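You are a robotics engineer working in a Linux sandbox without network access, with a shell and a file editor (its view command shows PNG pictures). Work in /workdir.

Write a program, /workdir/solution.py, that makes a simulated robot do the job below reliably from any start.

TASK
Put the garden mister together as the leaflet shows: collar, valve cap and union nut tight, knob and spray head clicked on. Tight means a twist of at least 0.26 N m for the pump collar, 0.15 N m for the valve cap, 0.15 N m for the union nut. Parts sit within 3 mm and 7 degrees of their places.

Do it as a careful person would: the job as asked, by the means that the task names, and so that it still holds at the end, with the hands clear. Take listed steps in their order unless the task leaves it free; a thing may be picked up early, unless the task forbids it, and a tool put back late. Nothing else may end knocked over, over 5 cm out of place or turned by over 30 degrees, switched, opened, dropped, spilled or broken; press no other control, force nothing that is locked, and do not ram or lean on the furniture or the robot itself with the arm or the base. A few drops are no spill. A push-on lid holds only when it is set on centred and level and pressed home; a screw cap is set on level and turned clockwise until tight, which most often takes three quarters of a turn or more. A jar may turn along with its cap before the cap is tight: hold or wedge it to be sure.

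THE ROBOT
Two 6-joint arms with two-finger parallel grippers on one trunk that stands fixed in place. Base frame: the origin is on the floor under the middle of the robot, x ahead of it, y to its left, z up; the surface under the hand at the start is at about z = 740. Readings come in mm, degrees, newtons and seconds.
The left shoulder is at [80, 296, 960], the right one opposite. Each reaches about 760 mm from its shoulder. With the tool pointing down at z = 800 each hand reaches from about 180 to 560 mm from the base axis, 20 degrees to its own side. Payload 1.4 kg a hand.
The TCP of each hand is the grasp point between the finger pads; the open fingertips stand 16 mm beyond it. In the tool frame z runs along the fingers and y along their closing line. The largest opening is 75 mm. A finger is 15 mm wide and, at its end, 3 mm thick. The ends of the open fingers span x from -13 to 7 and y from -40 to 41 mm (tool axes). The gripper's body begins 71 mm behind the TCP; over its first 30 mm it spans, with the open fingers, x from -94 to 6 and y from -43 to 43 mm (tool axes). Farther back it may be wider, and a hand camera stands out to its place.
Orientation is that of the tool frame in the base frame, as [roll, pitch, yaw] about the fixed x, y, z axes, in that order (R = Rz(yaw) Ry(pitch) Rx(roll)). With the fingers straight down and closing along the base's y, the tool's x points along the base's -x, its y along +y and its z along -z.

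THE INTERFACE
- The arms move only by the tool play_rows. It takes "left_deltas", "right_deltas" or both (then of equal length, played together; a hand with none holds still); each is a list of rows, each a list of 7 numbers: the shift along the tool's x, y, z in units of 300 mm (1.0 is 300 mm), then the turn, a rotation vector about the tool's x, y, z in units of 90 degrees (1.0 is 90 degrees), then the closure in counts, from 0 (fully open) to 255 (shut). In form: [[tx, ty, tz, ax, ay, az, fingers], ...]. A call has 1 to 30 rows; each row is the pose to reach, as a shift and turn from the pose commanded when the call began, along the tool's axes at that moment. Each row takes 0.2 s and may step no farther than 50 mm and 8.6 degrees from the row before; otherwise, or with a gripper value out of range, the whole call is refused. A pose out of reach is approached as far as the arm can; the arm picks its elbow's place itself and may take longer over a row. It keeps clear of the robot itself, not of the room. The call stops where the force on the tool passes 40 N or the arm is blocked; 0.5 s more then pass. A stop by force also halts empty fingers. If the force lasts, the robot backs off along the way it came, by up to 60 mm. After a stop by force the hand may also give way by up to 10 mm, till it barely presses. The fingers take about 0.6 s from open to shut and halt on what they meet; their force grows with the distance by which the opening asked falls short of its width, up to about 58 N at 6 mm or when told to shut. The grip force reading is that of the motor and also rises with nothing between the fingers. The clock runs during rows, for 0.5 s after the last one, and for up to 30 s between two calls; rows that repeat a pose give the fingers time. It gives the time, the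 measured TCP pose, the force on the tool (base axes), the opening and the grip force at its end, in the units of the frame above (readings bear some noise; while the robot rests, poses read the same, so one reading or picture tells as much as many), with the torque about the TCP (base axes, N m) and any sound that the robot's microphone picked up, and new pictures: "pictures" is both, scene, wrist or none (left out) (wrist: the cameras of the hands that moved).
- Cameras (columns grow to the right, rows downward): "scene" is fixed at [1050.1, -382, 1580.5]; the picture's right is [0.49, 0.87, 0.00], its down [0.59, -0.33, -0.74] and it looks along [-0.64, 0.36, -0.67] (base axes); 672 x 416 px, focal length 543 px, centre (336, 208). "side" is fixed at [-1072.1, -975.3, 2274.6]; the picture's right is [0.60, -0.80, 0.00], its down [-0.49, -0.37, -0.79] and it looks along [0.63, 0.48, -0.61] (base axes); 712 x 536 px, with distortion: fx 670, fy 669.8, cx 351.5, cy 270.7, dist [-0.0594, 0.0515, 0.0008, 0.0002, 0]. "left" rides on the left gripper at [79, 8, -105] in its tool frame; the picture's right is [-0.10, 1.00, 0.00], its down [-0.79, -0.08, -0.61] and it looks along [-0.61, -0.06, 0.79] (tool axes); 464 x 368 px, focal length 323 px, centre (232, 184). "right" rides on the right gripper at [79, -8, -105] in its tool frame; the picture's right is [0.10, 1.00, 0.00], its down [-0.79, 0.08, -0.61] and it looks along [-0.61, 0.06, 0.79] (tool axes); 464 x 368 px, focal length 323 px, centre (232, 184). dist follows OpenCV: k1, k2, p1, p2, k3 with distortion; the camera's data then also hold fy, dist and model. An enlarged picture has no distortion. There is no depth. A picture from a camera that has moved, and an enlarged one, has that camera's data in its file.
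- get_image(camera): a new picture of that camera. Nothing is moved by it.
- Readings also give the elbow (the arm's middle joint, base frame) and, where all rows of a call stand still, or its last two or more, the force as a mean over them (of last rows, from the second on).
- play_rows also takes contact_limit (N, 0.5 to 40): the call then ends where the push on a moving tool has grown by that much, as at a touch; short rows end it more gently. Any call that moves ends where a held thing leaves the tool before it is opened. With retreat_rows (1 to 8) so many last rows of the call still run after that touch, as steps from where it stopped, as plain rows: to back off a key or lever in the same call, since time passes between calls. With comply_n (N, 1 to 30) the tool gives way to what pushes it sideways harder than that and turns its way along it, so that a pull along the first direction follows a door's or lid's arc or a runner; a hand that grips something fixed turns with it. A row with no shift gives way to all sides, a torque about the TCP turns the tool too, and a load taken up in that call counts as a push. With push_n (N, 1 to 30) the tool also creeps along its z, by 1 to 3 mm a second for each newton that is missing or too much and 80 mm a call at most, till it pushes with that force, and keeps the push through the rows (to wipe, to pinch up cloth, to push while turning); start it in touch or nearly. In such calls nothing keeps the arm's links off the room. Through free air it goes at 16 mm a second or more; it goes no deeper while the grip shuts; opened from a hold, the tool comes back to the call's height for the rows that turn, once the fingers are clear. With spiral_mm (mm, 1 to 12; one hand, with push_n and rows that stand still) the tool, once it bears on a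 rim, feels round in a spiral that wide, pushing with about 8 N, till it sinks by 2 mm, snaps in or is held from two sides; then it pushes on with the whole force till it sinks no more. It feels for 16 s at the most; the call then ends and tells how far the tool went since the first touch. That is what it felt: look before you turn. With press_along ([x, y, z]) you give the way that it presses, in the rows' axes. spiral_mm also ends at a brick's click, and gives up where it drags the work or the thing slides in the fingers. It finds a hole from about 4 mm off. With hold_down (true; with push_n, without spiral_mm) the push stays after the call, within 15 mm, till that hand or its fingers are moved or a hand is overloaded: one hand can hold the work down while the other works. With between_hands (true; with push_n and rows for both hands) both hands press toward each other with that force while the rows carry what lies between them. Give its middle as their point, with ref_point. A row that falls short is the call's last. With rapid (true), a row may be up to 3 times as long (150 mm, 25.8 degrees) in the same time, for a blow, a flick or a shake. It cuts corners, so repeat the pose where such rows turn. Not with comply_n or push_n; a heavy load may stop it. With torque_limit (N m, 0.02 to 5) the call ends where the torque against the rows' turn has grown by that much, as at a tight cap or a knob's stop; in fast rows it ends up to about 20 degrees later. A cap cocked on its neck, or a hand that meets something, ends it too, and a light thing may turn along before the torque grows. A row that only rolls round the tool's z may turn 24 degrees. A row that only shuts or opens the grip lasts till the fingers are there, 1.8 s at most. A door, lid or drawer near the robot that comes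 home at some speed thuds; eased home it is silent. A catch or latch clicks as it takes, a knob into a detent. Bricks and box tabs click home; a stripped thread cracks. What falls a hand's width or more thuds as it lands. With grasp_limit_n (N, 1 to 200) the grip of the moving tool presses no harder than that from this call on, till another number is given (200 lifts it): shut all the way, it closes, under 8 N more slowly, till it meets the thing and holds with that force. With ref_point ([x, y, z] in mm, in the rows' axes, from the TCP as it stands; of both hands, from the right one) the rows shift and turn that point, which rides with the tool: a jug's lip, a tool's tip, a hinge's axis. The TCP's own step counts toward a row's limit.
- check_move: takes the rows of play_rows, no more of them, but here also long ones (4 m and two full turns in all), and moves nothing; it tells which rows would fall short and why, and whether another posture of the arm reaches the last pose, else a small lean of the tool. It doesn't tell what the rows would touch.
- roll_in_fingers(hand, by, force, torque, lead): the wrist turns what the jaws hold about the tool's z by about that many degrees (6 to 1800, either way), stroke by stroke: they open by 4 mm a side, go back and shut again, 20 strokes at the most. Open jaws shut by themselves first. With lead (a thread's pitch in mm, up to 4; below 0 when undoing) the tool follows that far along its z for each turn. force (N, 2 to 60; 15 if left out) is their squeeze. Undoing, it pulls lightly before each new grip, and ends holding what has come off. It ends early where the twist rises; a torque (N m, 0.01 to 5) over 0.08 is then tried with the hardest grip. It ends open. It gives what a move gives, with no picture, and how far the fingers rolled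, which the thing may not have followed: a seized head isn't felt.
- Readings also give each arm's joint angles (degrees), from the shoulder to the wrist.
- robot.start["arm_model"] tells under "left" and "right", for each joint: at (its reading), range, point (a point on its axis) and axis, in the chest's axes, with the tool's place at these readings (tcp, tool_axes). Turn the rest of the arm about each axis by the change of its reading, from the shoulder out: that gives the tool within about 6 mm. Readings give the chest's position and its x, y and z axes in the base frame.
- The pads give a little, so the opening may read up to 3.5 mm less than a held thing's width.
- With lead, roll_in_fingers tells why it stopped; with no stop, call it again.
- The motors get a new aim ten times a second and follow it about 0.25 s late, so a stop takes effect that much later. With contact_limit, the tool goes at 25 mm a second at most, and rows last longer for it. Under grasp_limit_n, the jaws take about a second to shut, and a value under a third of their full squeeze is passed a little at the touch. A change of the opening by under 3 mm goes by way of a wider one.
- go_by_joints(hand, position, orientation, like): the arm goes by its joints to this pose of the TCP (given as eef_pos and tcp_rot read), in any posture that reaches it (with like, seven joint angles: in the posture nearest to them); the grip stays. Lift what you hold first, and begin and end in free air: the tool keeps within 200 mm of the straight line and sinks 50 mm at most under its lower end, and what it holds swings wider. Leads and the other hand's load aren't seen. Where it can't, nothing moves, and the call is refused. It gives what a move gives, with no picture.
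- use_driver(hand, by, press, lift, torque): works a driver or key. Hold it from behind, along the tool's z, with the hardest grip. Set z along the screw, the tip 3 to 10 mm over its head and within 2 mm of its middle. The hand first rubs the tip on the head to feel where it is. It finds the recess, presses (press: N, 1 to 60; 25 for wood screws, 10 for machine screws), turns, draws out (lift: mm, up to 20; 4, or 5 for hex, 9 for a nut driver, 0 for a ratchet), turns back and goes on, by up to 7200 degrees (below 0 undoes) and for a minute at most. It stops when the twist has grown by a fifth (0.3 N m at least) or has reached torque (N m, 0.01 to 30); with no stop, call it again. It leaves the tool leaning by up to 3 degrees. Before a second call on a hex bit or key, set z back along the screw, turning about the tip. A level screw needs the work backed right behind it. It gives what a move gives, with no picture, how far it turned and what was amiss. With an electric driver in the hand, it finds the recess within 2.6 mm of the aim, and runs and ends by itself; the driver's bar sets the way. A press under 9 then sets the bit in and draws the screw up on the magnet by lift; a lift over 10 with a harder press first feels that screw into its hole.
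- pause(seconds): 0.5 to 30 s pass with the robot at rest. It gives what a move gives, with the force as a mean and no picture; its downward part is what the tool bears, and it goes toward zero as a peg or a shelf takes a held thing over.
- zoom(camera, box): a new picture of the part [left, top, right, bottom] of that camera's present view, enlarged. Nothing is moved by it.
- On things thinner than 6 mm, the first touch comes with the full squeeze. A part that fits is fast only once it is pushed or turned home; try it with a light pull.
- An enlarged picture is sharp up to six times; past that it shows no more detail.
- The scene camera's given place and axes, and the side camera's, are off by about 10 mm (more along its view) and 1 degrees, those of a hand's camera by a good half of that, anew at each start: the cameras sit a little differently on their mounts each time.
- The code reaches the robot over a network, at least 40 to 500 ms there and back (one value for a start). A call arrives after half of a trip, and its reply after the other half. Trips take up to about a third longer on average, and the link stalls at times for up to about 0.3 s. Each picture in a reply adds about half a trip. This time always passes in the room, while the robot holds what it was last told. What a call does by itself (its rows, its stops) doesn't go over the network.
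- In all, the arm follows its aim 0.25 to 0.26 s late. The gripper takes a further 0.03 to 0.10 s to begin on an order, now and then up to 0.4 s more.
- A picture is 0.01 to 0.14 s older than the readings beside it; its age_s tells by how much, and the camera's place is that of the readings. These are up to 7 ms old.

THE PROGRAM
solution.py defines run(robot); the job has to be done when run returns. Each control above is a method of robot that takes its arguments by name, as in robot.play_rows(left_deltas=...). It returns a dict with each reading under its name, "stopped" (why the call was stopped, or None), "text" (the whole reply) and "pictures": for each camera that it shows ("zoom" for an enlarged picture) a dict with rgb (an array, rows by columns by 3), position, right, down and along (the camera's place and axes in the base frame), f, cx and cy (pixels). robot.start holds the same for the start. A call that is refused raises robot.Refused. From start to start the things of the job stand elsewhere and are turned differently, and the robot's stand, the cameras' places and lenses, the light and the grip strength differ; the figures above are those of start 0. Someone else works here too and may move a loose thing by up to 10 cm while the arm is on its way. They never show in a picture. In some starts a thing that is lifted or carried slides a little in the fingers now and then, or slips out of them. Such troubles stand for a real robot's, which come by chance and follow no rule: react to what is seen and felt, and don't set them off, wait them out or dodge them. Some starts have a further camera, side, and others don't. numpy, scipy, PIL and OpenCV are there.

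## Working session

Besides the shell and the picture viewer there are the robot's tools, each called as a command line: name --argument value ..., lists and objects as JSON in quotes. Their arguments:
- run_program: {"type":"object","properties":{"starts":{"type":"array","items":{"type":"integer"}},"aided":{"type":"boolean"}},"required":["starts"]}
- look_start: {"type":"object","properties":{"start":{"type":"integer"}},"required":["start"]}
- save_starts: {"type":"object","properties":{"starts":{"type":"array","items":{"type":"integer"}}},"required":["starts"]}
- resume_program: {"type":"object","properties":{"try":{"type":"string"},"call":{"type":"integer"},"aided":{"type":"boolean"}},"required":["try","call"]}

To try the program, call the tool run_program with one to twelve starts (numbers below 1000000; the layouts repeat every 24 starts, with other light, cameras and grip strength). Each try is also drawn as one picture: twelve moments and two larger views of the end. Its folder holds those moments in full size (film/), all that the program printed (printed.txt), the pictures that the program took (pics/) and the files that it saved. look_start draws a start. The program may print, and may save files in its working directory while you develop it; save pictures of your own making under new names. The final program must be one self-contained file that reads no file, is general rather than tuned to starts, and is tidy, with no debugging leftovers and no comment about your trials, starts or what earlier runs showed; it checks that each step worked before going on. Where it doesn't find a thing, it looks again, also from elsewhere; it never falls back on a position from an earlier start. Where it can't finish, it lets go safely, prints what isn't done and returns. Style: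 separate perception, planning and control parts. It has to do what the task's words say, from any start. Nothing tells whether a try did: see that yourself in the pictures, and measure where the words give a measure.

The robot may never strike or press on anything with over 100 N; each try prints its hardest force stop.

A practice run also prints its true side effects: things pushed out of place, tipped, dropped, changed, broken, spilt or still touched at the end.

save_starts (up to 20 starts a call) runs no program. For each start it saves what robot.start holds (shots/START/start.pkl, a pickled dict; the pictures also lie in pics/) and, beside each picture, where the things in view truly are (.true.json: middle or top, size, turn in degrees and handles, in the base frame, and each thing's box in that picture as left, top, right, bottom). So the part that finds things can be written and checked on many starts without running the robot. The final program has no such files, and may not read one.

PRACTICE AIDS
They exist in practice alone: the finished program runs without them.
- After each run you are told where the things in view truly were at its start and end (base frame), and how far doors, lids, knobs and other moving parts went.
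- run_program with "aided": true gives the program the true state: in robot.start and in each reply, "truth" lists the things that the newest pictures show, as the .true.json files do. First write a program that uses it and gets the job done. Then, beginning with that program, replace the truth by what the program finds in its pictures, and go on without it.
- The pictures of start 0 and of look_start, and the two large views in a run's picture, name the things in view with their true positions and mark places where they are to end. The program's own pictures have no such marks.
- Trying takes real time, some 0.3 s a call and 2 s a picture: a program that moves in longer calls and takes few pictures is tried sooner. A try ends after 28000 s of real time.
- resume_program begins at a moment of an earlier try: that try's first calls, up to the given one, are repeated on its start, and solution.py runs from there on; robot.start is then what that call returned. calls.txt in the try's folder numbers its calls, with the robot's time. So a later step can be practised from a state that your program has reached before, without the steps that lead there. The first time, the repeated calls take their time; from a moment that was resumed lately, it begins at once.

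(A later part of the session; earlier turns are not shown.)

```bash
cd /workdir; cat > tmp/mont.py <<'E'
import sys
from PIL import Image, ImageDraw
def mont(files,out,cols,scale=1.0,label=True):
    ims=[Image.open(f).convert('RGB') for f in files]
    if scale!=1: ims=[i.resize((int(i.width*scale),int(i.height*scale)),Image.LANCZOS) for i in ims]
    W=max(i.width for i in ims);H=max(i.height for i in ims)
    rows=(len(ims)+cols-1)//cols
    m=Image.new('RGB',(W*cols,H*rows))
    for k,i in enumerate(ims):
        if label: ImageDraw.Draw(i).text((2,2),files[k].split('/')[-1][:-4],fill=(255,255,0))
        m.paste(i,((k%cols)*W,(k//cols)*H))
    m.save(out)
if __name__=='__main__':
    mont(sys.argv[4:],sys.argv[1],int(sys.argv[2]),float(sys.argv[3]))
E
P=runs/002_start0/pics; python3 tmp/mont.py tmp/m.png 2 1 $P/00[2345]_zoom.png; python3 tmp/mont.py tmp/m2.png 3 1 $P/00[678]_zoom.png
python3 -c "
import pickle
for i in range(12):
    d=pickle.load(open(f'shots/{i}/start.pkl','rb'))
    print(i,list(d['pictures']),d['left_eef_pos'],d['right_eef_pos'],d['pictures']['scene']['position'],d['pictures']['scene']['f'],d['pictures']['left']['f'],d['pictures']['right']['f'],d['chest position'])
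import json
for i in range(12):
    T={}
    import glob
    for f in glob.glob(f'shots/{i}/pics/*.true.json'):
        for t in json.load(open(f))['things']:
            T[t['name']+(str(t['centre'][1]>0) if 'tray' in t['name'] else '')]=t
    print(i,' | '.join(f\"{n.split()[-1]} {int(t['centre'][0])},{int(t['centre'][1])},{int(t['foot_top_z'][0])}\"+(f\" y{t['yaw']}\" if 'tank' in n or 'head' in n else '')+(f\" T{t['tilt']}\" if t['tilt'] else '') for n,t in T.items()))
    print('    ',[tuple(int(x) for x in t['size']) for t in T.values()])
"
```

```text
0 ['scene', 'right', 'left', 'side'] [317.3, 234.7, 1011.3] [288.2, -418.7, 1010.6] [1050.1 -382.  1580.5] 543.4 322.8 322.8 [0.1, 0.0, 959.9]
1 ['scene', 'right', 'left', 'side'] [268.1, 449.1, 1009.0] [308.4, -128.9, 1010.5] [ 244.4  597.1 1745.6] 404.5 322.8 322.8 [-0.1, 0.0, 960.0]
2 ['scene', 'right', 'left', 'side'] [253.2, 102.6, 1010.0] [287.8, -169.1, 1010.1] [ 318.   653.3 1753.5] 453.5 322.8 322.8 [-0.1, 0.1, 960.0]
3 ['scene', 'right', 'left', 'side'] [325.9, 223.6, 1011.3] [292.7, -406.9, 1008.6] [ 728.6 -579.8 1544.5] 461.4 322.8 322.8 [-0.1, -0.0, 960.1]
4 ['scene', 'right', 'left', 'side'] [325.8, 221.7, 1011.4] [293.7, -405.8, 1009.4] [ 681.8  751.8 1578.9] 512.5 322.8 322.8 [-0.2, 0.2, 959.9]
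5 ['scene', 'right', 'left', 'side'] [255.9, 463.8, 1009.4] [267.2, -458.3, 1028.6] [ 635.7 -864.8 1473.9] 405.8 322.8 322.8 [-0.0, -0.1, 960.3]
6 ['scene', 'right', 'left', 'side'] [265.2, 453.6, 1009.6] [304.9, -138.2, 1011.3] [-353.3 -727.7 2160.3] 571.5 322.8 322.8 [-0.1, 0.0, 960.0]
7 ['scene', 'right', 'left', 'side'] [264.2, 453.9, 1011.5] [254.2, -465.7, 1010.3] [  87.1  987.2 1860.3] 563.4 322.8 322.8 [0.1, -0.0, 960.0]
8 ['scene', 'right', 'left', 'side'] [294.2, 160.2, 1011.2] [285.7, -424.6, 1009.4] [  702.7 -1111.1  1611.7] 571.5 322.8 322.8 [0.1, 0.1, 960.0]
9 ['scene', 'right', 'left', 'side'] [305.5, 250.4, 1011.0] [400.2, -301.1, 884.5] [ 956.9  266.5 1684.2] 571.5 322.8 322.8 [-0.1, 0.1, 960.0]
10 ['scene', 'right', 'left', 'side'] [257.1, 468.4, 1009.8] [264.1, -454.4, 1009.9] [ 108.7 -406.8 1720.9] 571.5 322.8 322.8 [-0.1, -0.0, 960.0]
11 ['scene', 'right', 'left', 'side'] [283.7, 178.9, 1009.9] [267.3, -59.8, 1010.3] [ -470.3 -1440.4  2282. ] 571.5 322.8 322.8 [-0.0, -0.0, 959.9]
0 tank 437,165,740 y14.0 | seal 398,380,744 | barrel 611,451,744 | plunger 537,342,744 | bush 649,89,740 | pin 339,-218,744 | spring 337,-287,744 | tube 575,-157,744 | pipe 519,-6,740 | collar 368,455,744 | knob 404,289,744 | cap 364,27,740 | nut 506,-314,744 | head 460,-218,744 y119.0 | trayTrue 477,408,740 | trayFalse 478,-231,740
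     [(248, 116, 142), (50, 50, 9), (50, 50, 100), (30, 30, 135), (39, 39, 24), (13, 13, 38), (12, 12, 20), (19, 19, 117), (19, 19, 74), (58, 58, 30), (40, 40, 30), (28, 28, 21), (28, 28, 25), (22, 47, 30), (260, 330, 13), (260, 330, 34)]
1 tank 585,-3,740 y-78.0 | seal 373,171,740 | barrel 426,275,744 | plunger 396,104,740 | bush 612,498,740 | pin 433,-66,740 | spring 445,-171,744 | tube 635,-220,744 | pipe 451,122,740 | collar 407,435,744 | knob 490,190,740 | cap 379,13,740 | nut 528,-482,740 | head 803,-273,740 y-150.0 | trayFalse 535,-290,740 | trayTrue 535,340,740
     [(248, 116, 142), (50, 50, 9), (50, 50, 100), (30, 30, 135), (39, 39, 24), (13, 13, 38), (12, 12, 20), (19, 19, 117), (19, 19, 74), (58, 58, 30), (40, 40, 30), (28, 28, 21), (28, 28, 25), (22, 47, 30), (260, 330, 34), (260, 330, 13)]
2 tank 518,-31,740 y-85.0 | seal 551,233,744 | barrel 433,473,740 | plunger 391,303,744 | bush 336,-40,740 | pin 358,-111,740 | spring 385,-36,740 | tube 585,-270,744 | pipe 472,-188,740 | collar 353,61,740 | knob 306,327,740 | cap 679,-488,740 | nut 482,-420,744 | head 537,-416,744 y-157.0 | trayFalse 485,-340,740 | trayTrue 485,290,740
     [(248, 116, 142), (50, 50, 9), (50, 50, 100), (30, 30, 135), (39, 39, 24), (13, 13, 38), (12, 12, 20), (19, 19, 117), (19, 19, 74), (58, 58, 30), (40, 40, 30), (28, 28, 21), (28, 28, 25), (22, 47, 30), (260, 330, 34), (260, 330, 13)]
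3 tank 504,45,740 y98.0 | seal 365,228,740 | barrel 338,521,744 | plunger 508,470,744 | bush 324,33,740 | pin 376,154,740 | spring 588,-222,744 | tube 596,-182,744 | pipe 480,-222,744 | collar 364,378,744 | knob 504,239,740 | cap 293,-258,740 | nut 298,-59,740 | head 526,-153,744 y163.0 | trayFalse 494,-249,740 | trayTrue 477,439,740
     [(248, 116, 142), (50, 50, 9), (50, 50, 100), (30, 30, 135), (39, 39, 24), (13, 13, 38), (12, 12, 20), (19, 19, 117), (19, 19, 74), (58, 58, 30), (40, 40, 30), (28, 28, 21), (28, 28, 25), (22, 47, 30), (260, 330, 34), (260, 330, 13)]
4 tank 460,42,740 y52.0 | seal 434,319,744 | barrel 601,433,744 | plunger 531,361,744 | bush 276,100,740 | pin 381,-208,744 | spring 311,173,740 | tube 535,-220,744 | pipe 466,-316,744 | collar 343,417,744 | knob 390,533,740 | cap 469,-484,740 | nut 505,-382,744 | head 516,-132,740 y-125.0 | trayFalse 435,-290,740 | trayTrue 466,384,740
     [(248, 116, 142), (50, 50, 9), (50, 50, 100), (30, 30, 135), (39, 39, 24), (13, 13, 38), (12, 12, 20), (19, 19, 117), (19, 19, 74), (58, 58, 30), (40, 40, 30), (28, 28, 21), (28, 28, 25), (22, 47, 30), (260, 330, 34), (260, 330, 13)]
5 tank 552,-38,740 y74.0 | seal 337,277,744 | barrel 615,220,744 | plunger 456,299,744 | bush 394,22,740 | pin 643,-506,740 | spring 291,-270,740 | tube 585,-270,744 | pipe 469,-223,744 | collar 515,393,744 | knob 461,188,744 | cap 378,-52,740 | nut 548,-324,744 | head 406,-397,744 y117.0 | trayFalse 485,-340,740 | trayTrue 473,297,740
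     [(248, 116, 142), (50, 50, 9), (50, 50, 100), (30, 30, 135), (39, 39, 24), (13, 13, 38), (12, 12, 20), (19, 19, 117), (19, 19, 74), (58, 58, 30), (40, 40, 30), (28, 28, 21), (28, 28, 25), (22, 47, 30), (260, 330, 34), (260, 330, 13)]
6 tank 568,52,740 y-91.0 | seal 458,197,740 | barrel 701,366,744 | plunger 673,-65,740 | bush 445,342,744 | pin 582,-349,744 | spring 404,-256,740 | tube 685,-170,744 | pipe 433,-354,744 | collar 499,509,744 | knob 510,317,744 | cap 446,-272,744 | nut 480,-349,744 | head 446,-172,744 y-135.0 | trayFalse 585,-240,740 | trayTrue 573,414,740
     [(248, 116, 142), (50, 50, 9), (50, 50, 100), (30, 30, 135), (39, 39, 24), (13, 13, 38), (12, 12, 20), (19, 19, 117), (19, 19, 74), (58, 58, 30), (40, 40, 30), (28, 28, 21), (28, 28, 25), (22, 47, 30), (260, 330, 34), (260, 330, 13)]
7 tank 532,22,740 y-172.0 | seal 329,62,740 | barrel 587,220,740 | plunger 299,196,740 | bush 492,504,744 | pin 374,-330,744 | spring 439,-417,740 | tube 574,-152,744 | pipe 305,-15,740 | collar 366,427,744 | knob 570,523,744 | cap 561,-251,744 | nut 539,-325,744 | head 448,-324,744 y116.0 | trayTrue 482,405,740 | trayFalse 476,-226,740
     [(248, 116, 142), (50, 50, 9), (50, 50, 100), (30, 30, 135), (39, 39, 24), (13, 13, 38), (12, 12, 20), (19, 19, 117), (19, 19, 74), (58, 58, 30), (40, 40, 30), (28, 28, 21), (28, 28, 25), (22, 47, 30), (260, 330, 13), (260, 330, 34)]
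8 tank 509,-25,740 y-89.0 | seal 400,279,744 | barrel 557,331,744 | plunger 568,228,744 | bush 626,429,740 | pin 457,-446,744 | spring 274,31,740 | tube 525,-309,744 | pipe 357,16,740 | collar 310,304,744 | knob 405,368,744 | cap 297,-326,744 | nut 407,-9,740 | head 292,-69,740 y101.0 | trayFalse 431,-388,740 | trayTrue 422,281,740
     [(248, 116, 142), (50, 50, 9), (50, 50, 100), (30, 30, 135), (39, 39, 24), (13, 13, 38), (12, 12, 20), (19, 19, 117), (19, 19, 74), (58, 58, 30), (40, 40, 30), (28, 28, 21), (28, 28, 25), (22, 47, 30), (260, 330, 34), (260, 330, 13)]
9 tank 528,47,740 y-83.0 | seal 348,323,744 | barrel 546,236,740 | plunger 399,191,740 | bush 372,112,740 | pin 302,-278,740 | spring 313,191,740 | tube 591,-199,744 | pipe 545,-326,744 | collar 389,454,744 | knob 532,564,740 | cap 445,-158,744 | nut 379,-78,740 | head 348,-326,744 y-176.0 | trayFalse 490,-267,740 | trayTrue 463,417,740
     [(248, 116, 142), (50, 50, 9), (50, 50, 100), (30, 30, 135), (39, 39, 24), (13, 13, 38), (12, 12, 20), (19, 19, 117), (19, 19, 74), (58, 58, 30), (40, 40, 30), (28, 28, 21), (28, 28, 25), (22, 47, 30), (260, 330, 34), (260, 330, 13)]
10 tank 479,29,740 y155.0 | seal 531,433,744 | barrel 628,397,744 | plunger 658,77,740 | bush 554,363,744 | pin 514,-130,740 | spring 373,-137,740 | tube 615,-229,744 | pipe 457,-117,740 | collar 491,277,744 | knob 785,340,740 | cap 663,-321,744 | nut 373,-220,744 | head 554,-225,744 y-7.0 | trayTrue 523,365,740 | trayFalse 518,-303,740
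     [(248, 116, 142), (50, 50, 9), (50, 50, 100), (30, 30, 135), (39, 39, 24), (13, 13, 38), (12, 12, 20), (19, 19, 117), (19, 19, 74), (58, 58, 30), (40, 40, 30), (28, 28, 21), (28, 28, 25), (22, 47, 30), (260, 330, 13), (260, 330, 34)]
11 tank 455,101,740 y-93.0 | seal 331,174,740 | barrel 586,340,744 | plunger 566,237,740 | bush 662,63,740 | pin 367,-319,744 | spring 321,-147,744 | tube 564,-150,744 | pipe 352,-41,740 | collar 379,493,744 | knob 307,265,740 | cap 373,-394,740 | nut 532,-305,744 | head 629,-175,744 y92.0 | trayFalse 468,-225,740 | trayTrue 485,401,740
     [(248, 116, 142), (50, 50, 9), (50, 50, 100), (30, 30, 135), (39, 39, 24), (13, 13, 38), (12, 12, 20), (19, 19, 117), (19, 19, 74), (58, 58, 30), (40, 40, 30), (28, 28, 21), (28, 28, 25), (22, 47, 30), (260, 330, 34), (260, 330, 13)]
```

View /workdir/tmp/m.png

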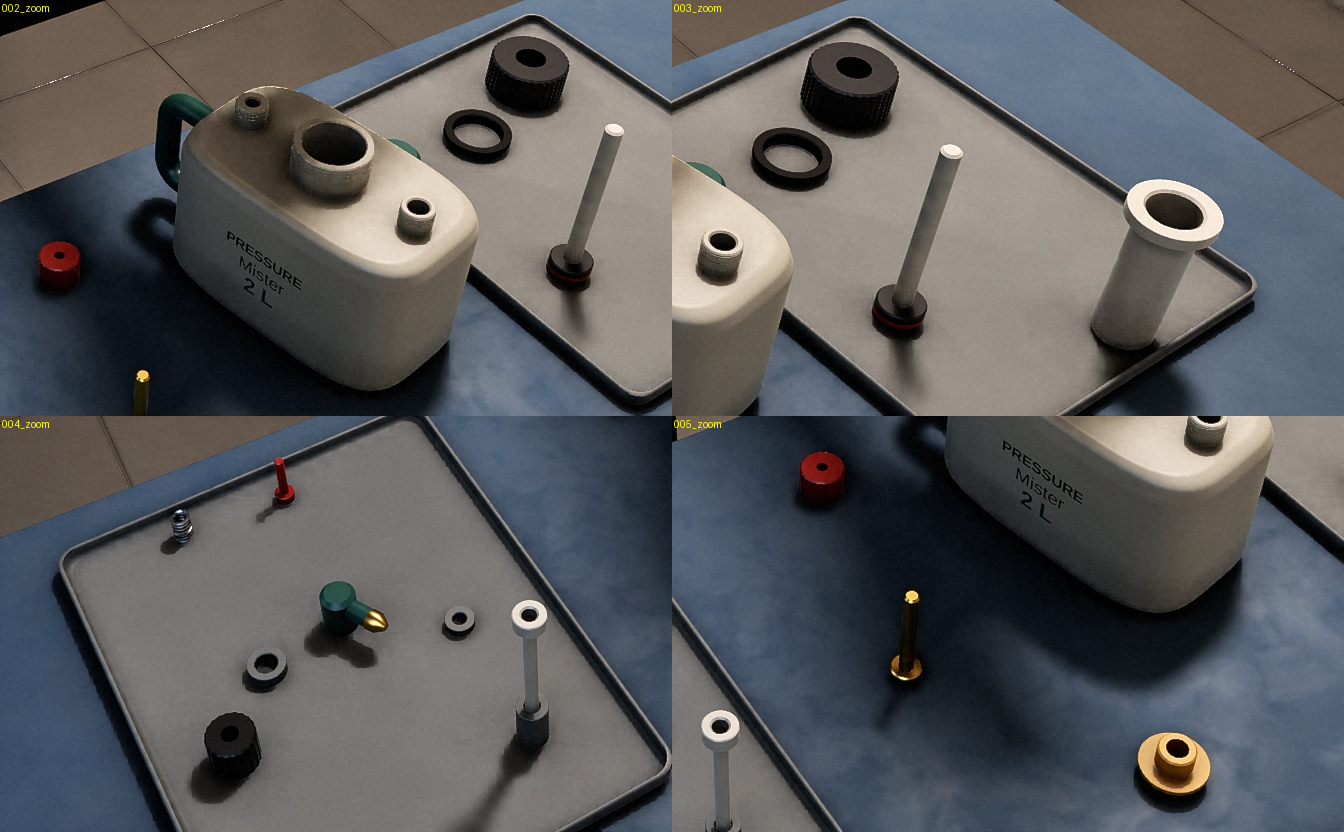

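View /workdir/runs/002_start0/pics/001_zoom.png

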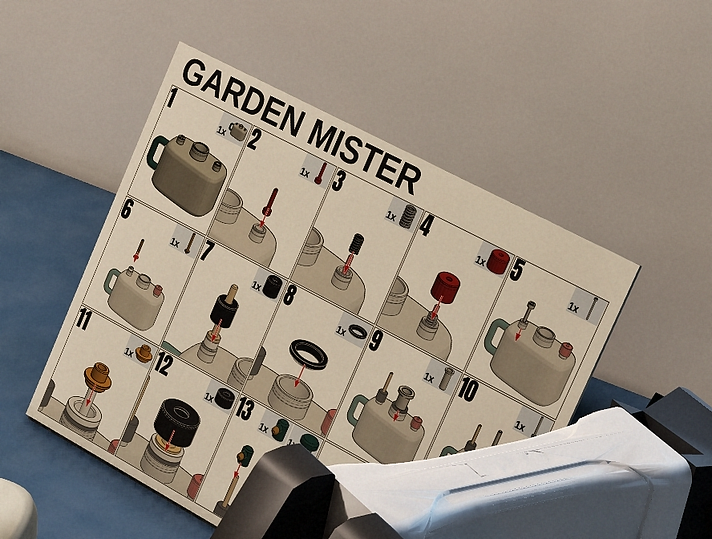

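```bash
cd /workdir; cat > solution.py <<'E'
import numpy as np
def run(robot):
    robot.zoom(camera='scene', box=[400,0,672,265])
    for b in [[440,10,550,100],[500,50,610,140],[560,100,672,190],[410,70,520,160],[470,110,580,200],[520,160,640,260]]:
        robot.zoom(camera='scene', box=b)
E
```

```text
(no output)
```

run_program --starts '[10]' --aided true

```text
start 10: the program ran to its end; ended at 2 s after 7 calls; force stops 0; side effects: none; picture: runs/003_start10/film.png
truly, at the start (base frame, mm): garden mister tank middle [479.0, 29.0, 811.0], turned 155.0 degrees; neck seal middle [531.0, 433.0, 748.0], turned -101.0 degrees; pump barrel middle [628.0, 397.0, 794.0], turned -81.0 degrees; pump plunger middle [658.0, 77.0, 808.0], turned -132.0 degrees; guide bush middle [554.0, 363.0, 756.0], turned -75.0 degrees; valve pin middle [514.0, -130.0, 759.0], turned -147.0 degrees; valve spring middle [373.0, -137.0, 750.0], turned -29.0 degrees; dip tube middle [615.0, -229.0, 802.0], turned -88.0 degrees; riser pipe middle [457.0, -117.0, 777.0], turned 57.0 degrees; pump collar middle [491.0, 277.0, 759.0], turned 77.0 degrees; pump knob middle [785.0, 340.0, 755.0], turned 69.0 degrees; valve cap middle [663.0, -321.0, 755.0], turned 76.0 degrees; union nut middle [373.0, -220.0, 757.0], turned 35.0 degrees; spray head middle [554.0, -225.0, 759.0], turned -7.0 degrees; parts tray middle [523.0, 365.0, 746.0], turned -92.0 degrees; parts tray middle [518.0, -303.0, 757.0], turned -88.0 degrees
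truly, at the end (base frame, mm): garden mister tank middle [479.0, 29.0, 811.0], turned 155.0 degrees; neck seal middle [531.0, 433.0, 748.0], turned -101.0 degrees; pump barrel middle [628.0, 397.0, 794.0], turned -81.0 degrees; pump plunger middle [658.0, 77.0, 808.0], turned -132.0 degrees; guide bush middle [554.0, 363.0, 756.0], turned -75.0 degrees; valve pin middle [514.0, -130.0, 759.0], turned -147.0 degrees; valve spring middle [373.0, -137.0, 750.0], turned -29.0 degrees; dip tube middle [615.0, -229.0, 802.0], turned -88.0 degrees; riser pipe middle [457.0, -117.0, 777.0], turned 57.0 degrees; pump collar middle [491.0, 277.0, 759.0], turned 77.0 degrees; pump knob middle [785.0, 340.0, 755.0], turned 69.0 degrees; valve cap middle [663.0, -321.0, 755.0], turned 76.0 degrees; union nut middle [373.0, -220.0, 757.0], turned 35.0 degrees; spray head middle [554.0, -225.0, 759.0], turned -7.0 degrees; parts tray middle [523.0, 365.0, 746.0], turned -92.0 degrees; parts tray middle [518.0, -303.0, 757.0], turned -88.0 degrees
```

```bash
cd /workdir; P=$(ls -d runs/*start10|tail -1)/pics; python3 tmp/mont.py tmp/m.png 2 1.3 $P/00[2-7]_zoom.png
```

```text
(no output)
```

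View /workdir/tmp/m.png

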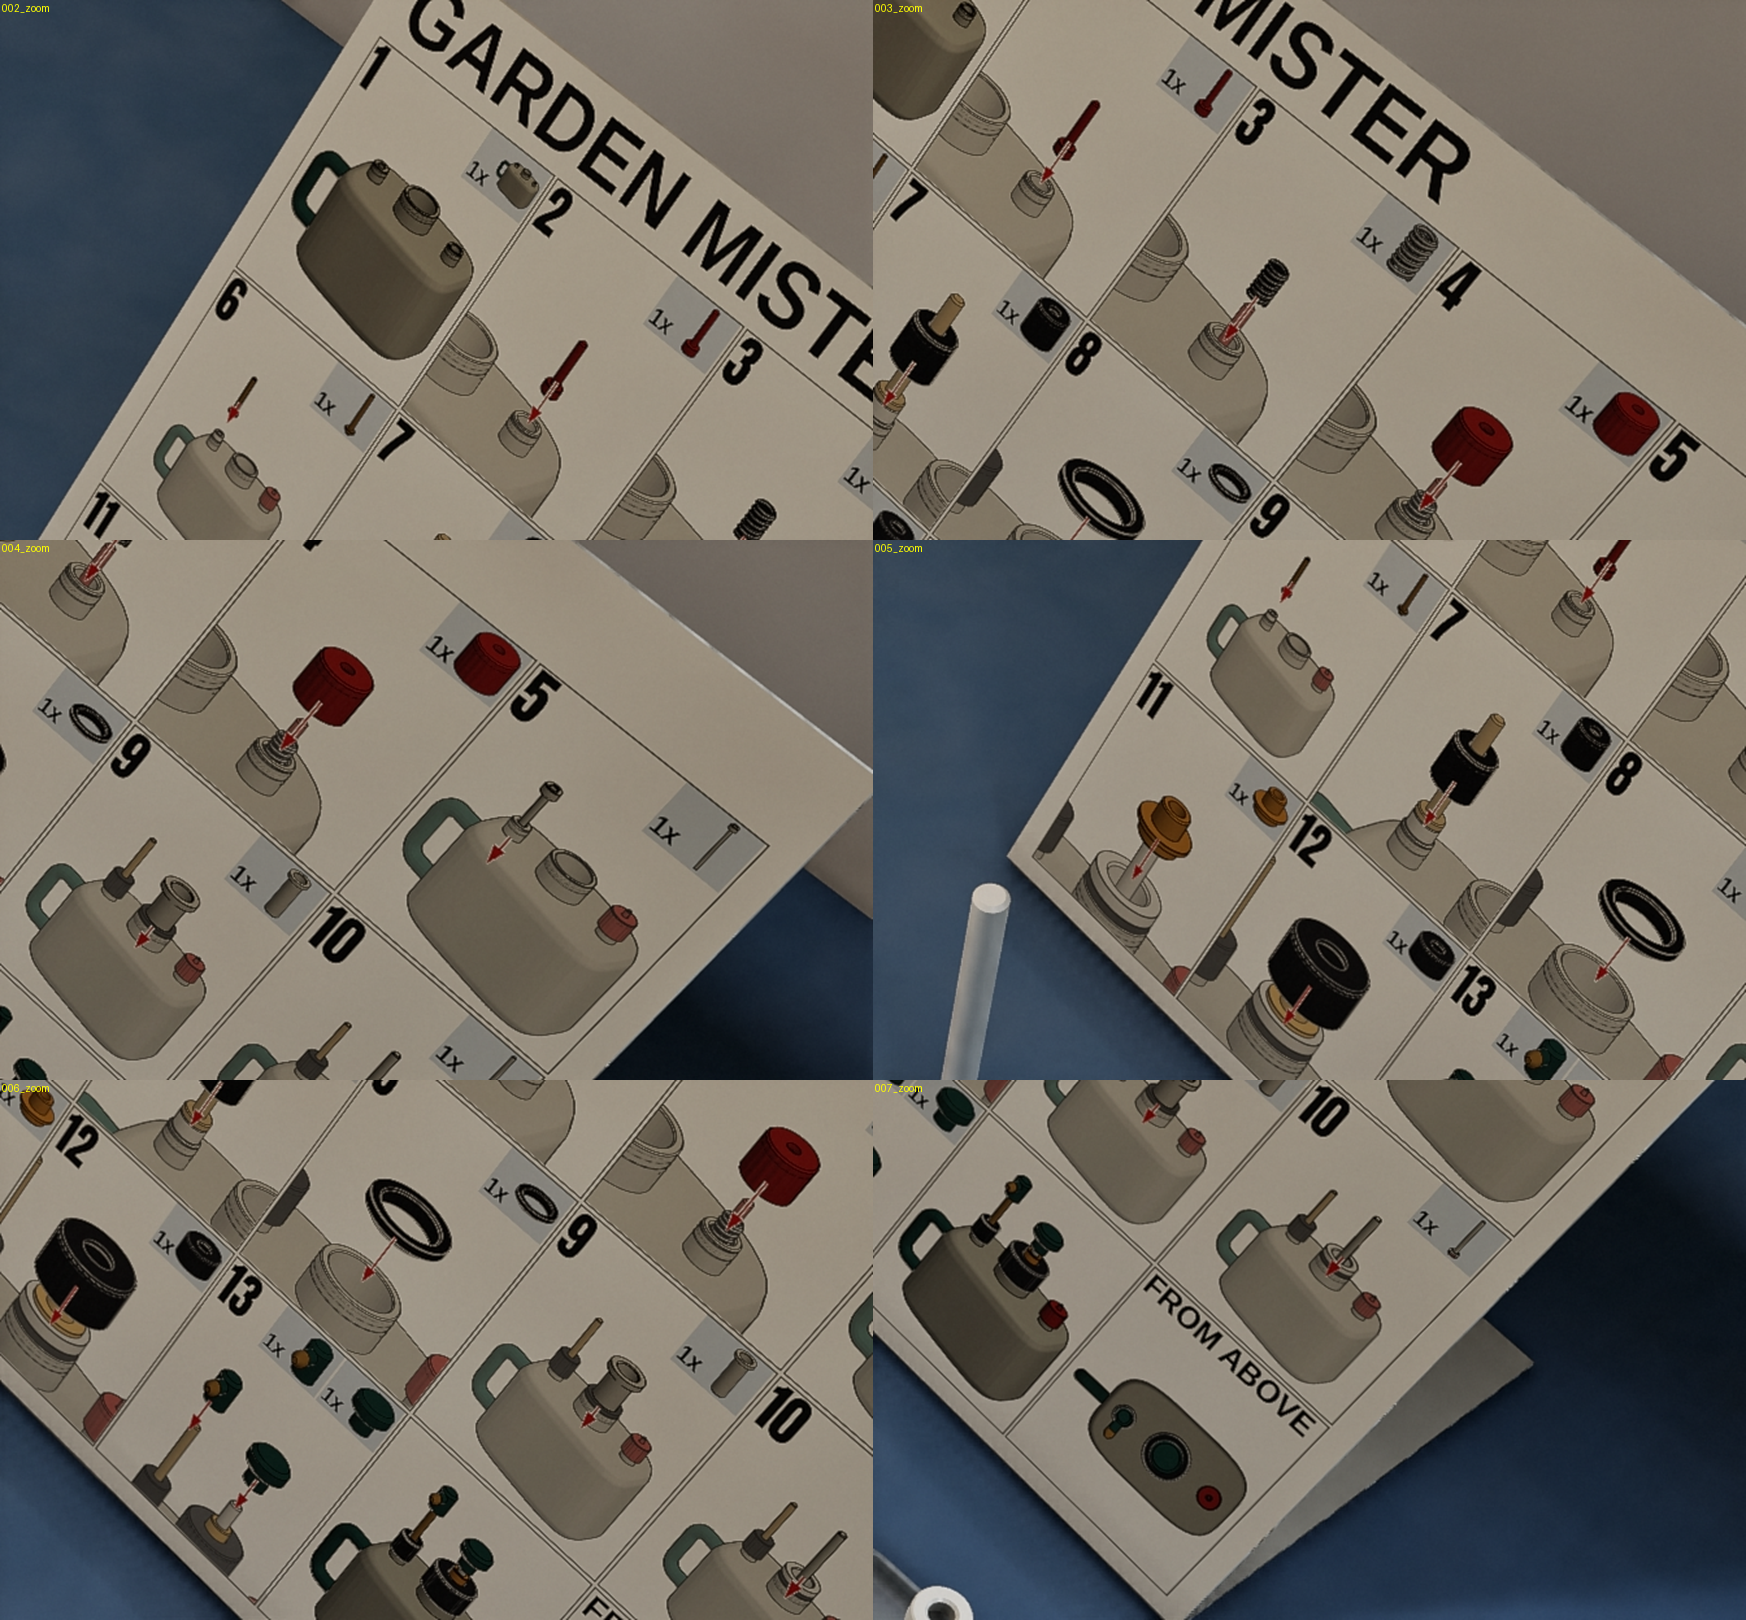

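```bash
cd /workdir; mkdir -p dev
cat > dev/base.py <<'E'
import numpy as np, pickle, os, time
from scipy.spatial.transform import Rotation as Rot
def rotvec(v): return Rot.from_rotvec(v).as_matrix()
def logrot(R): return Rot.from_matrix(R).as_rotvec()
def rpy(a): return Rot.from_euler('xyz',a,degrees=True).as_matrix()
def Rz(d): return rotvec([0,0,np.radians(d)])
def Ry(d): return rotvec([0,np.radians(d),0])
def Rx(d): return rotvec([np.radians(d),0,0])
DOWN=np.diag([-1.,1,-1])
def ori(yaw,pitch=0): return Rz(yaw)@Ry(-pitch)@DOWN
class Bot:
    def __init__(s,robot):
        s.r=robot; s.last=robot.start; s.log=[]; s.grip={'left':0,'right':0}
        s.cmd={h:s.pose(h) for h in s.grip}
    def pose(s,h): return np.array(s.last[h+'_eef_pos']),rpy(s.last[h+'_tcp_rot'])
    def rec(s,tag,r):
        if 'left_eef_pos' in r: s.last=r
        s.log.append(dict(tag=tag,cmd=dict(s.cmd),state={k:v for k,v in s.last.items() if k not in('pictures','text')},reply={k:v for k,v in r.items() if k!='pictures'},pics=r.get('pictures',{})))
        return r
    def path(s,h,poses,grip=None,tag='',**kw):
        if grip is not None: s.grip[h]=grip
        for i in range(0,len(poses),30):
            p0,R0=s.cmd[h]
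            rows=[[*(R0.T@(p-p0)/300),*(logrot(R0.T@R)/(np.pi/2)),s.grip[h]] for p,R in poses[i:i+30]]
            r=s.r.play_rows(**{h+'_deltas':[[float(x) for x in w] for w in rows]},**kw)
            s.cmd[h]=poses[i:i+30][-1]
            s.rec(tag,r)
            if r['stopped'] or 'out of reach' in r['text']: print(tag,'STOP',r['stopped'],[l for l in r['text'].split('\n') if 'reach' in l])
        return r
    def line(s,h,p,R,step=30,hold=1):
        p0,R0=s.cmd[h]; p=np.array(p,float); w=logrot(R0.T@R)
        n=max(1,int(np.ceil(max(np.linalg.norm(p-p0)/step,np.degrees(np.linalg.norm(w))/6))))
        return [(p0+(p-p0)*t,R0@rotvec(w*t)) for t in [min(1,(i+1)/n) for i in range(n+hold)]]
    def go(s,h,p,R,step=30,hold=1,**kw): return s.path(h,s.line(h,p,R,step,hold),**kw)
    def zoom(s,cam,box,tag=''): return s.rec(tag,s.r.zoom(camera=cam,box=[float(b) for b in box]))
    def image(s,cam,tag=''): return s.rec(tag,s.r.get_image(camera=cam))
    def save(s): pickle.dump(s.log,open('log.pkl','wb'))
def proj(c,P):
    d=np.asarray(P,float)-c['position']
    z=d@c['along']; return np.stack([c['cx']+c['f']*(d@c['right'])/z,c['cy']+c['f']*(d@c['down'])/z],-1)
E
cat > dev/e1.py <<'E'
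def run(robot):
    b=Bot(robot); print(os.getcwd(), os.listdir('.'), os.path.exists('/workdir/dev/base.py'))
    h='left'
    def show(tag):
        p,R=b.pose(h); pc,Rc=b.cmd[h]
        print(tag,'cmd',pc.round(1),'err',(p-pc).round(1),np.degrees(logrot(R@Rc.T)).round(1),b.last[h+'_joint angles'],b.last[h+'_force'],b.last[h+'_width'],b.last['clock'])
    P=np.array([400,200,960.]);R=ori(-15,0)
    b.go(h,P,R); show('arr')
    b.go(h,P,R,hold=4); show('rest')
    for ax in range(3):
        for d in [1,2,3,4,6,8,10,9,8,7,6,4,2,0,-2,-4,0]:
            b.go(h,P+np.eye(3)[ax]*d,R,hold=0,tag='hy'); show(f'ax{ax} {d}')
    for g in [50,100,150,200,230,255,0]:
        b.go(h,P,R,hold=3,grip=g,pictures='wrist'); show(f'g{g}')
    b.save()
E
cat dev/base.py dev/e1.py > solution.py
```

```text
(no output)
```

run_program --starts '[0]' --aided true

```text
start 0: the program ran to its end; ended at 78 s after 60 calls; force stops 0; side effects: none; picture: runs/004_start0/film.png
truly, at the start (base frame, mm): garden mister tank middle [437.0, 165.0, 811.0], turned 14.0 degrees; neck seal middle [398.0, 380.0, 748.0], turned -152.0 degrees; pump barrel middle [611.0, 451.0, 794.0], turned -40.0 degrees; pump plunger middle [537.0, 342.0, 811.0], turned -30.0 degrees; guide bush middle [649.0, 89.0, 752.0], turned -76.0 degrees; valve pin middle [339.0, -218.0, 763.0], turned -21.0 degrees; valve spring middle [337.0, -287.0, 754.0], turned -162.0 degrees; dip tube middle [575.0, -157.0, 802.0], turned -88.0 degrees; riser pipe middle [519.0, -6.0, 777.0], turned -99.0 degrees; pump collar middle [368.0, 455.0, 759.0], turned -85.0 degrees; pump knob middle [404.0, 289.0, 759.0], turned -97.0 degrees; valve cap middle [364.0, 27.0, 751.0], turned -81.0 degrees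; union nut middle [506.0, -314.0, 757.0], turned 148.0 degrees; spray head middle [460.0, -218.0, 759.0], turned 119.0 degrees; parts tray middle [477.0, 408.0, 746.0], turned -85.0 degrees; parts tray middle [478.0, -231.0, 757.0], turned -88.0 degrees
truly, at the end (base frame, mm): garden mister tank middle [437.0, 165.0, 811.0], turned 14.0 degrees; neck seal middle [398.0, 380.0, 748.0], turned -152.0 degrees; pump barrel middle [611.0, 451.0, 794.0], turned -40.0 degrees; pump plunger middle [537.0, 342.0, 811.0], turned -30.0 degrees; guide bush middle [649.0, 89.0, 752.0], turned -76.0 degrees; valve pin middle [339.0, -218.0, 763.0], turned -21.0 degrees; valve spring middle [337.0, -287.0, 754.0], turned -162.0 degrees; dip tube middle [575.0, -157.0, 802.0], turned -88.0 degrees; riser pipe middle [519.0, -6.0, 777.0], turned -99.0 degrees; pump collar middle [368.0, 455.0, 759.0], turned -85.0 degrees; pump knob middle [404.0, 289.0, 759.0], turned -97.0 degrees; valve cap middle [364.0, 27.0, 751.0], turned -81.0 degrees; union nut middle [506.0, -314.0, 757.0], turned 148.0 degrees; spray head middle [460.0, -218.0, 759.0], turned 119.0 degrees; parts tray middle [477.0, 408.0, 746.0], turned -85.0 degrees; parts tray middle [478.0, -231.0, 757.0], turned -88.0 degrees
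cmd [400. 200. 968.] err [-0.3 -0.2 -0.8] [-0.3  0.1 -0. ] [16.1, 28.7, 0.0, 71.5, 79.9, 89.7, 1.2] [-1.3, 0.1, 0.1] 75.2 49.7
ax2 10 cmd [400. 200. 970.] err [ 0.2 -0.4  0.3] [-0.3 -0.  -0. ] [16.1, 28.7, 0.0, 70.8, 80.4, 89.7, 1.2] [-1.9, 0.3, -1.1] 75.2 50.8
ax2 9 cmd [400. 200. 969.] err [ 0.4 -0.5  0.9] [-0.3 -0.  -0. ] [16.1, 28.7, 0.0, 70.8, 80.4, 89.7, 1.2] [-1.3, 0.8, -0.5] 75.2 52.0
ax2 8 cmd [400. 200. 968.] err [0.9 0.4 0.9] [-0.3 -0.   0.1] [16.0, 28.8, 0.0, 70.9, 80.2, 89.7, 1.2] [-1.2, 0.1, 0.4] 75.2 53.1
ax2 7 cmd [400. 200. 967.] err [0.1 1.1 0.1] [-0.2  0.3  0.2] [15.9, 28.7, 0.0, 71.4, 80.0, 89.7, 1.1] [1.0, -0.3, 0.6] 75.2 54.3
ax2 6 cmd [400. 200. 966.] err [ 0.5  0.4 -0.5] [-0.3  0.2  0.1] [16.0, 28.8, 0.0, 71.7, 79.6, 89.7, 1.1] [1.6, -0.2, 0.4] 75.2 55.4
ax2 4 cmd [400. 200. 964.] err [-0.3  0.5 -0.3] [-0.2  0.3  0.1] [16.0, 28.7, 0.0, 72.2, 79.3, 89.7, 1.1] [1.4, -0.2, 0.9] 75.2 56.5
ax2 2 cmd [400. 200. 962.] err [-0.7  0.8 -0.9] [-0.2  0.5  0.1] [16.0, 28.8, 0.0, 72.8, 78.8, 89.7, 1.1] [-0.9, -0.5, -1.0] 75.2 57.7
ax2 0 cmd [400. 200. 960.] err [-0.3  0.3  0.9] [-0.2  0.3  0.1] [16.1, 28.7, 0.0, 72.9, 78.6, 89.7, 1.1] [1.5, 0.1, 0.5] 75.2 58.9
ax2 -2 cmd [400. 200. 958.] err [-0.4  0.2  0.1] [-0.2  0.4  0. ] [16.1, 28.7, 0.0, 73.5, 78.0, 89.7, 1.1] [1.5, -0.5, 0.9] 75.2 60.0
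ax2 -4 cmd [400. 200. 956.] err [-0.3  0.1  0. ] [-0.2  0.4  0.1] [16.1, 28.8, 0.0, 73.9, 77.6, 89.7, 1.1] [-0.2, 0.2, 0.7] 75.2 61.2
ax2 0 cmd [400. 200. 960.] err [ 1.   0.8 -0.6] [-0.3  0.1  0.1] [15.9, 28.8, 0.0, 73.1, 78.1, 89.7, 1.1] [-1.5, 0.0, -0.8] 75.2 62.3
g50 cmd [400. 200. 960.] err [ 1.2  0.5 -0.6] [-0.3 -0.   0.2] [16.0, 28.7, 0.0, 73.1, 78.1, 89.7, 1.1] [0.2, 1.0, 0.0] 60.0 64.3
g100 cmd [400. 200. 960.] err [ 0.3  0.7 -1. ] [-0.3  0.2  0.2] [16.0, 28.7, 0.0, 73.4, 78.0, 89.7, 1.1] [1.1, -0.7, -0.1] 46.0 66.4
g150 cmd [400. 200. 960.] err [ 1.6  0.8 -0.4] [-0.   0.   0.1] [16.1, 28.9, 0.0, 72.8, 78.3, 90.0, 1.1] [-1.9, 0.5, -0.2] 31.2 68.6
g200 cmd [400. 200. 960.] err [ 0.6  1.  -0.6] [0.  0.1 0.1] [16.0, 28.8, 0.0, 73.1, 78.2, 90.0, 1.1] [1.9, -0.5, 1.1] 16.0 70.8
g230 cmd [400. 200. 960.] err [ 0.7  0.9 -0.4] [0.  0.1 0.1] [16.0, 28.8, 0.0, 73.0, 78.3, 90.0, 1.1] [0.5, -0.3, 0.8] 8.0 72.8
g255 cmd [400. 200. 960.] err [ 0.7  0.9 -0.4] [0.  0.1 0.1] [16.1, 28.8, 0.0, 73.0, 78.3, 90.0, 1.1] [0.3, -0.4, -0.6] 0.0 75.0
g0 cmd [400. 200. 960.] err [ 0.7  0.9 -0.5] [0.  0.1 0.1] [16.1, 28.8, 0.0, 73.0, 78.3, 90.0, 1.1] [0.4, 0.1, -0.2] 74.8 77.3
```

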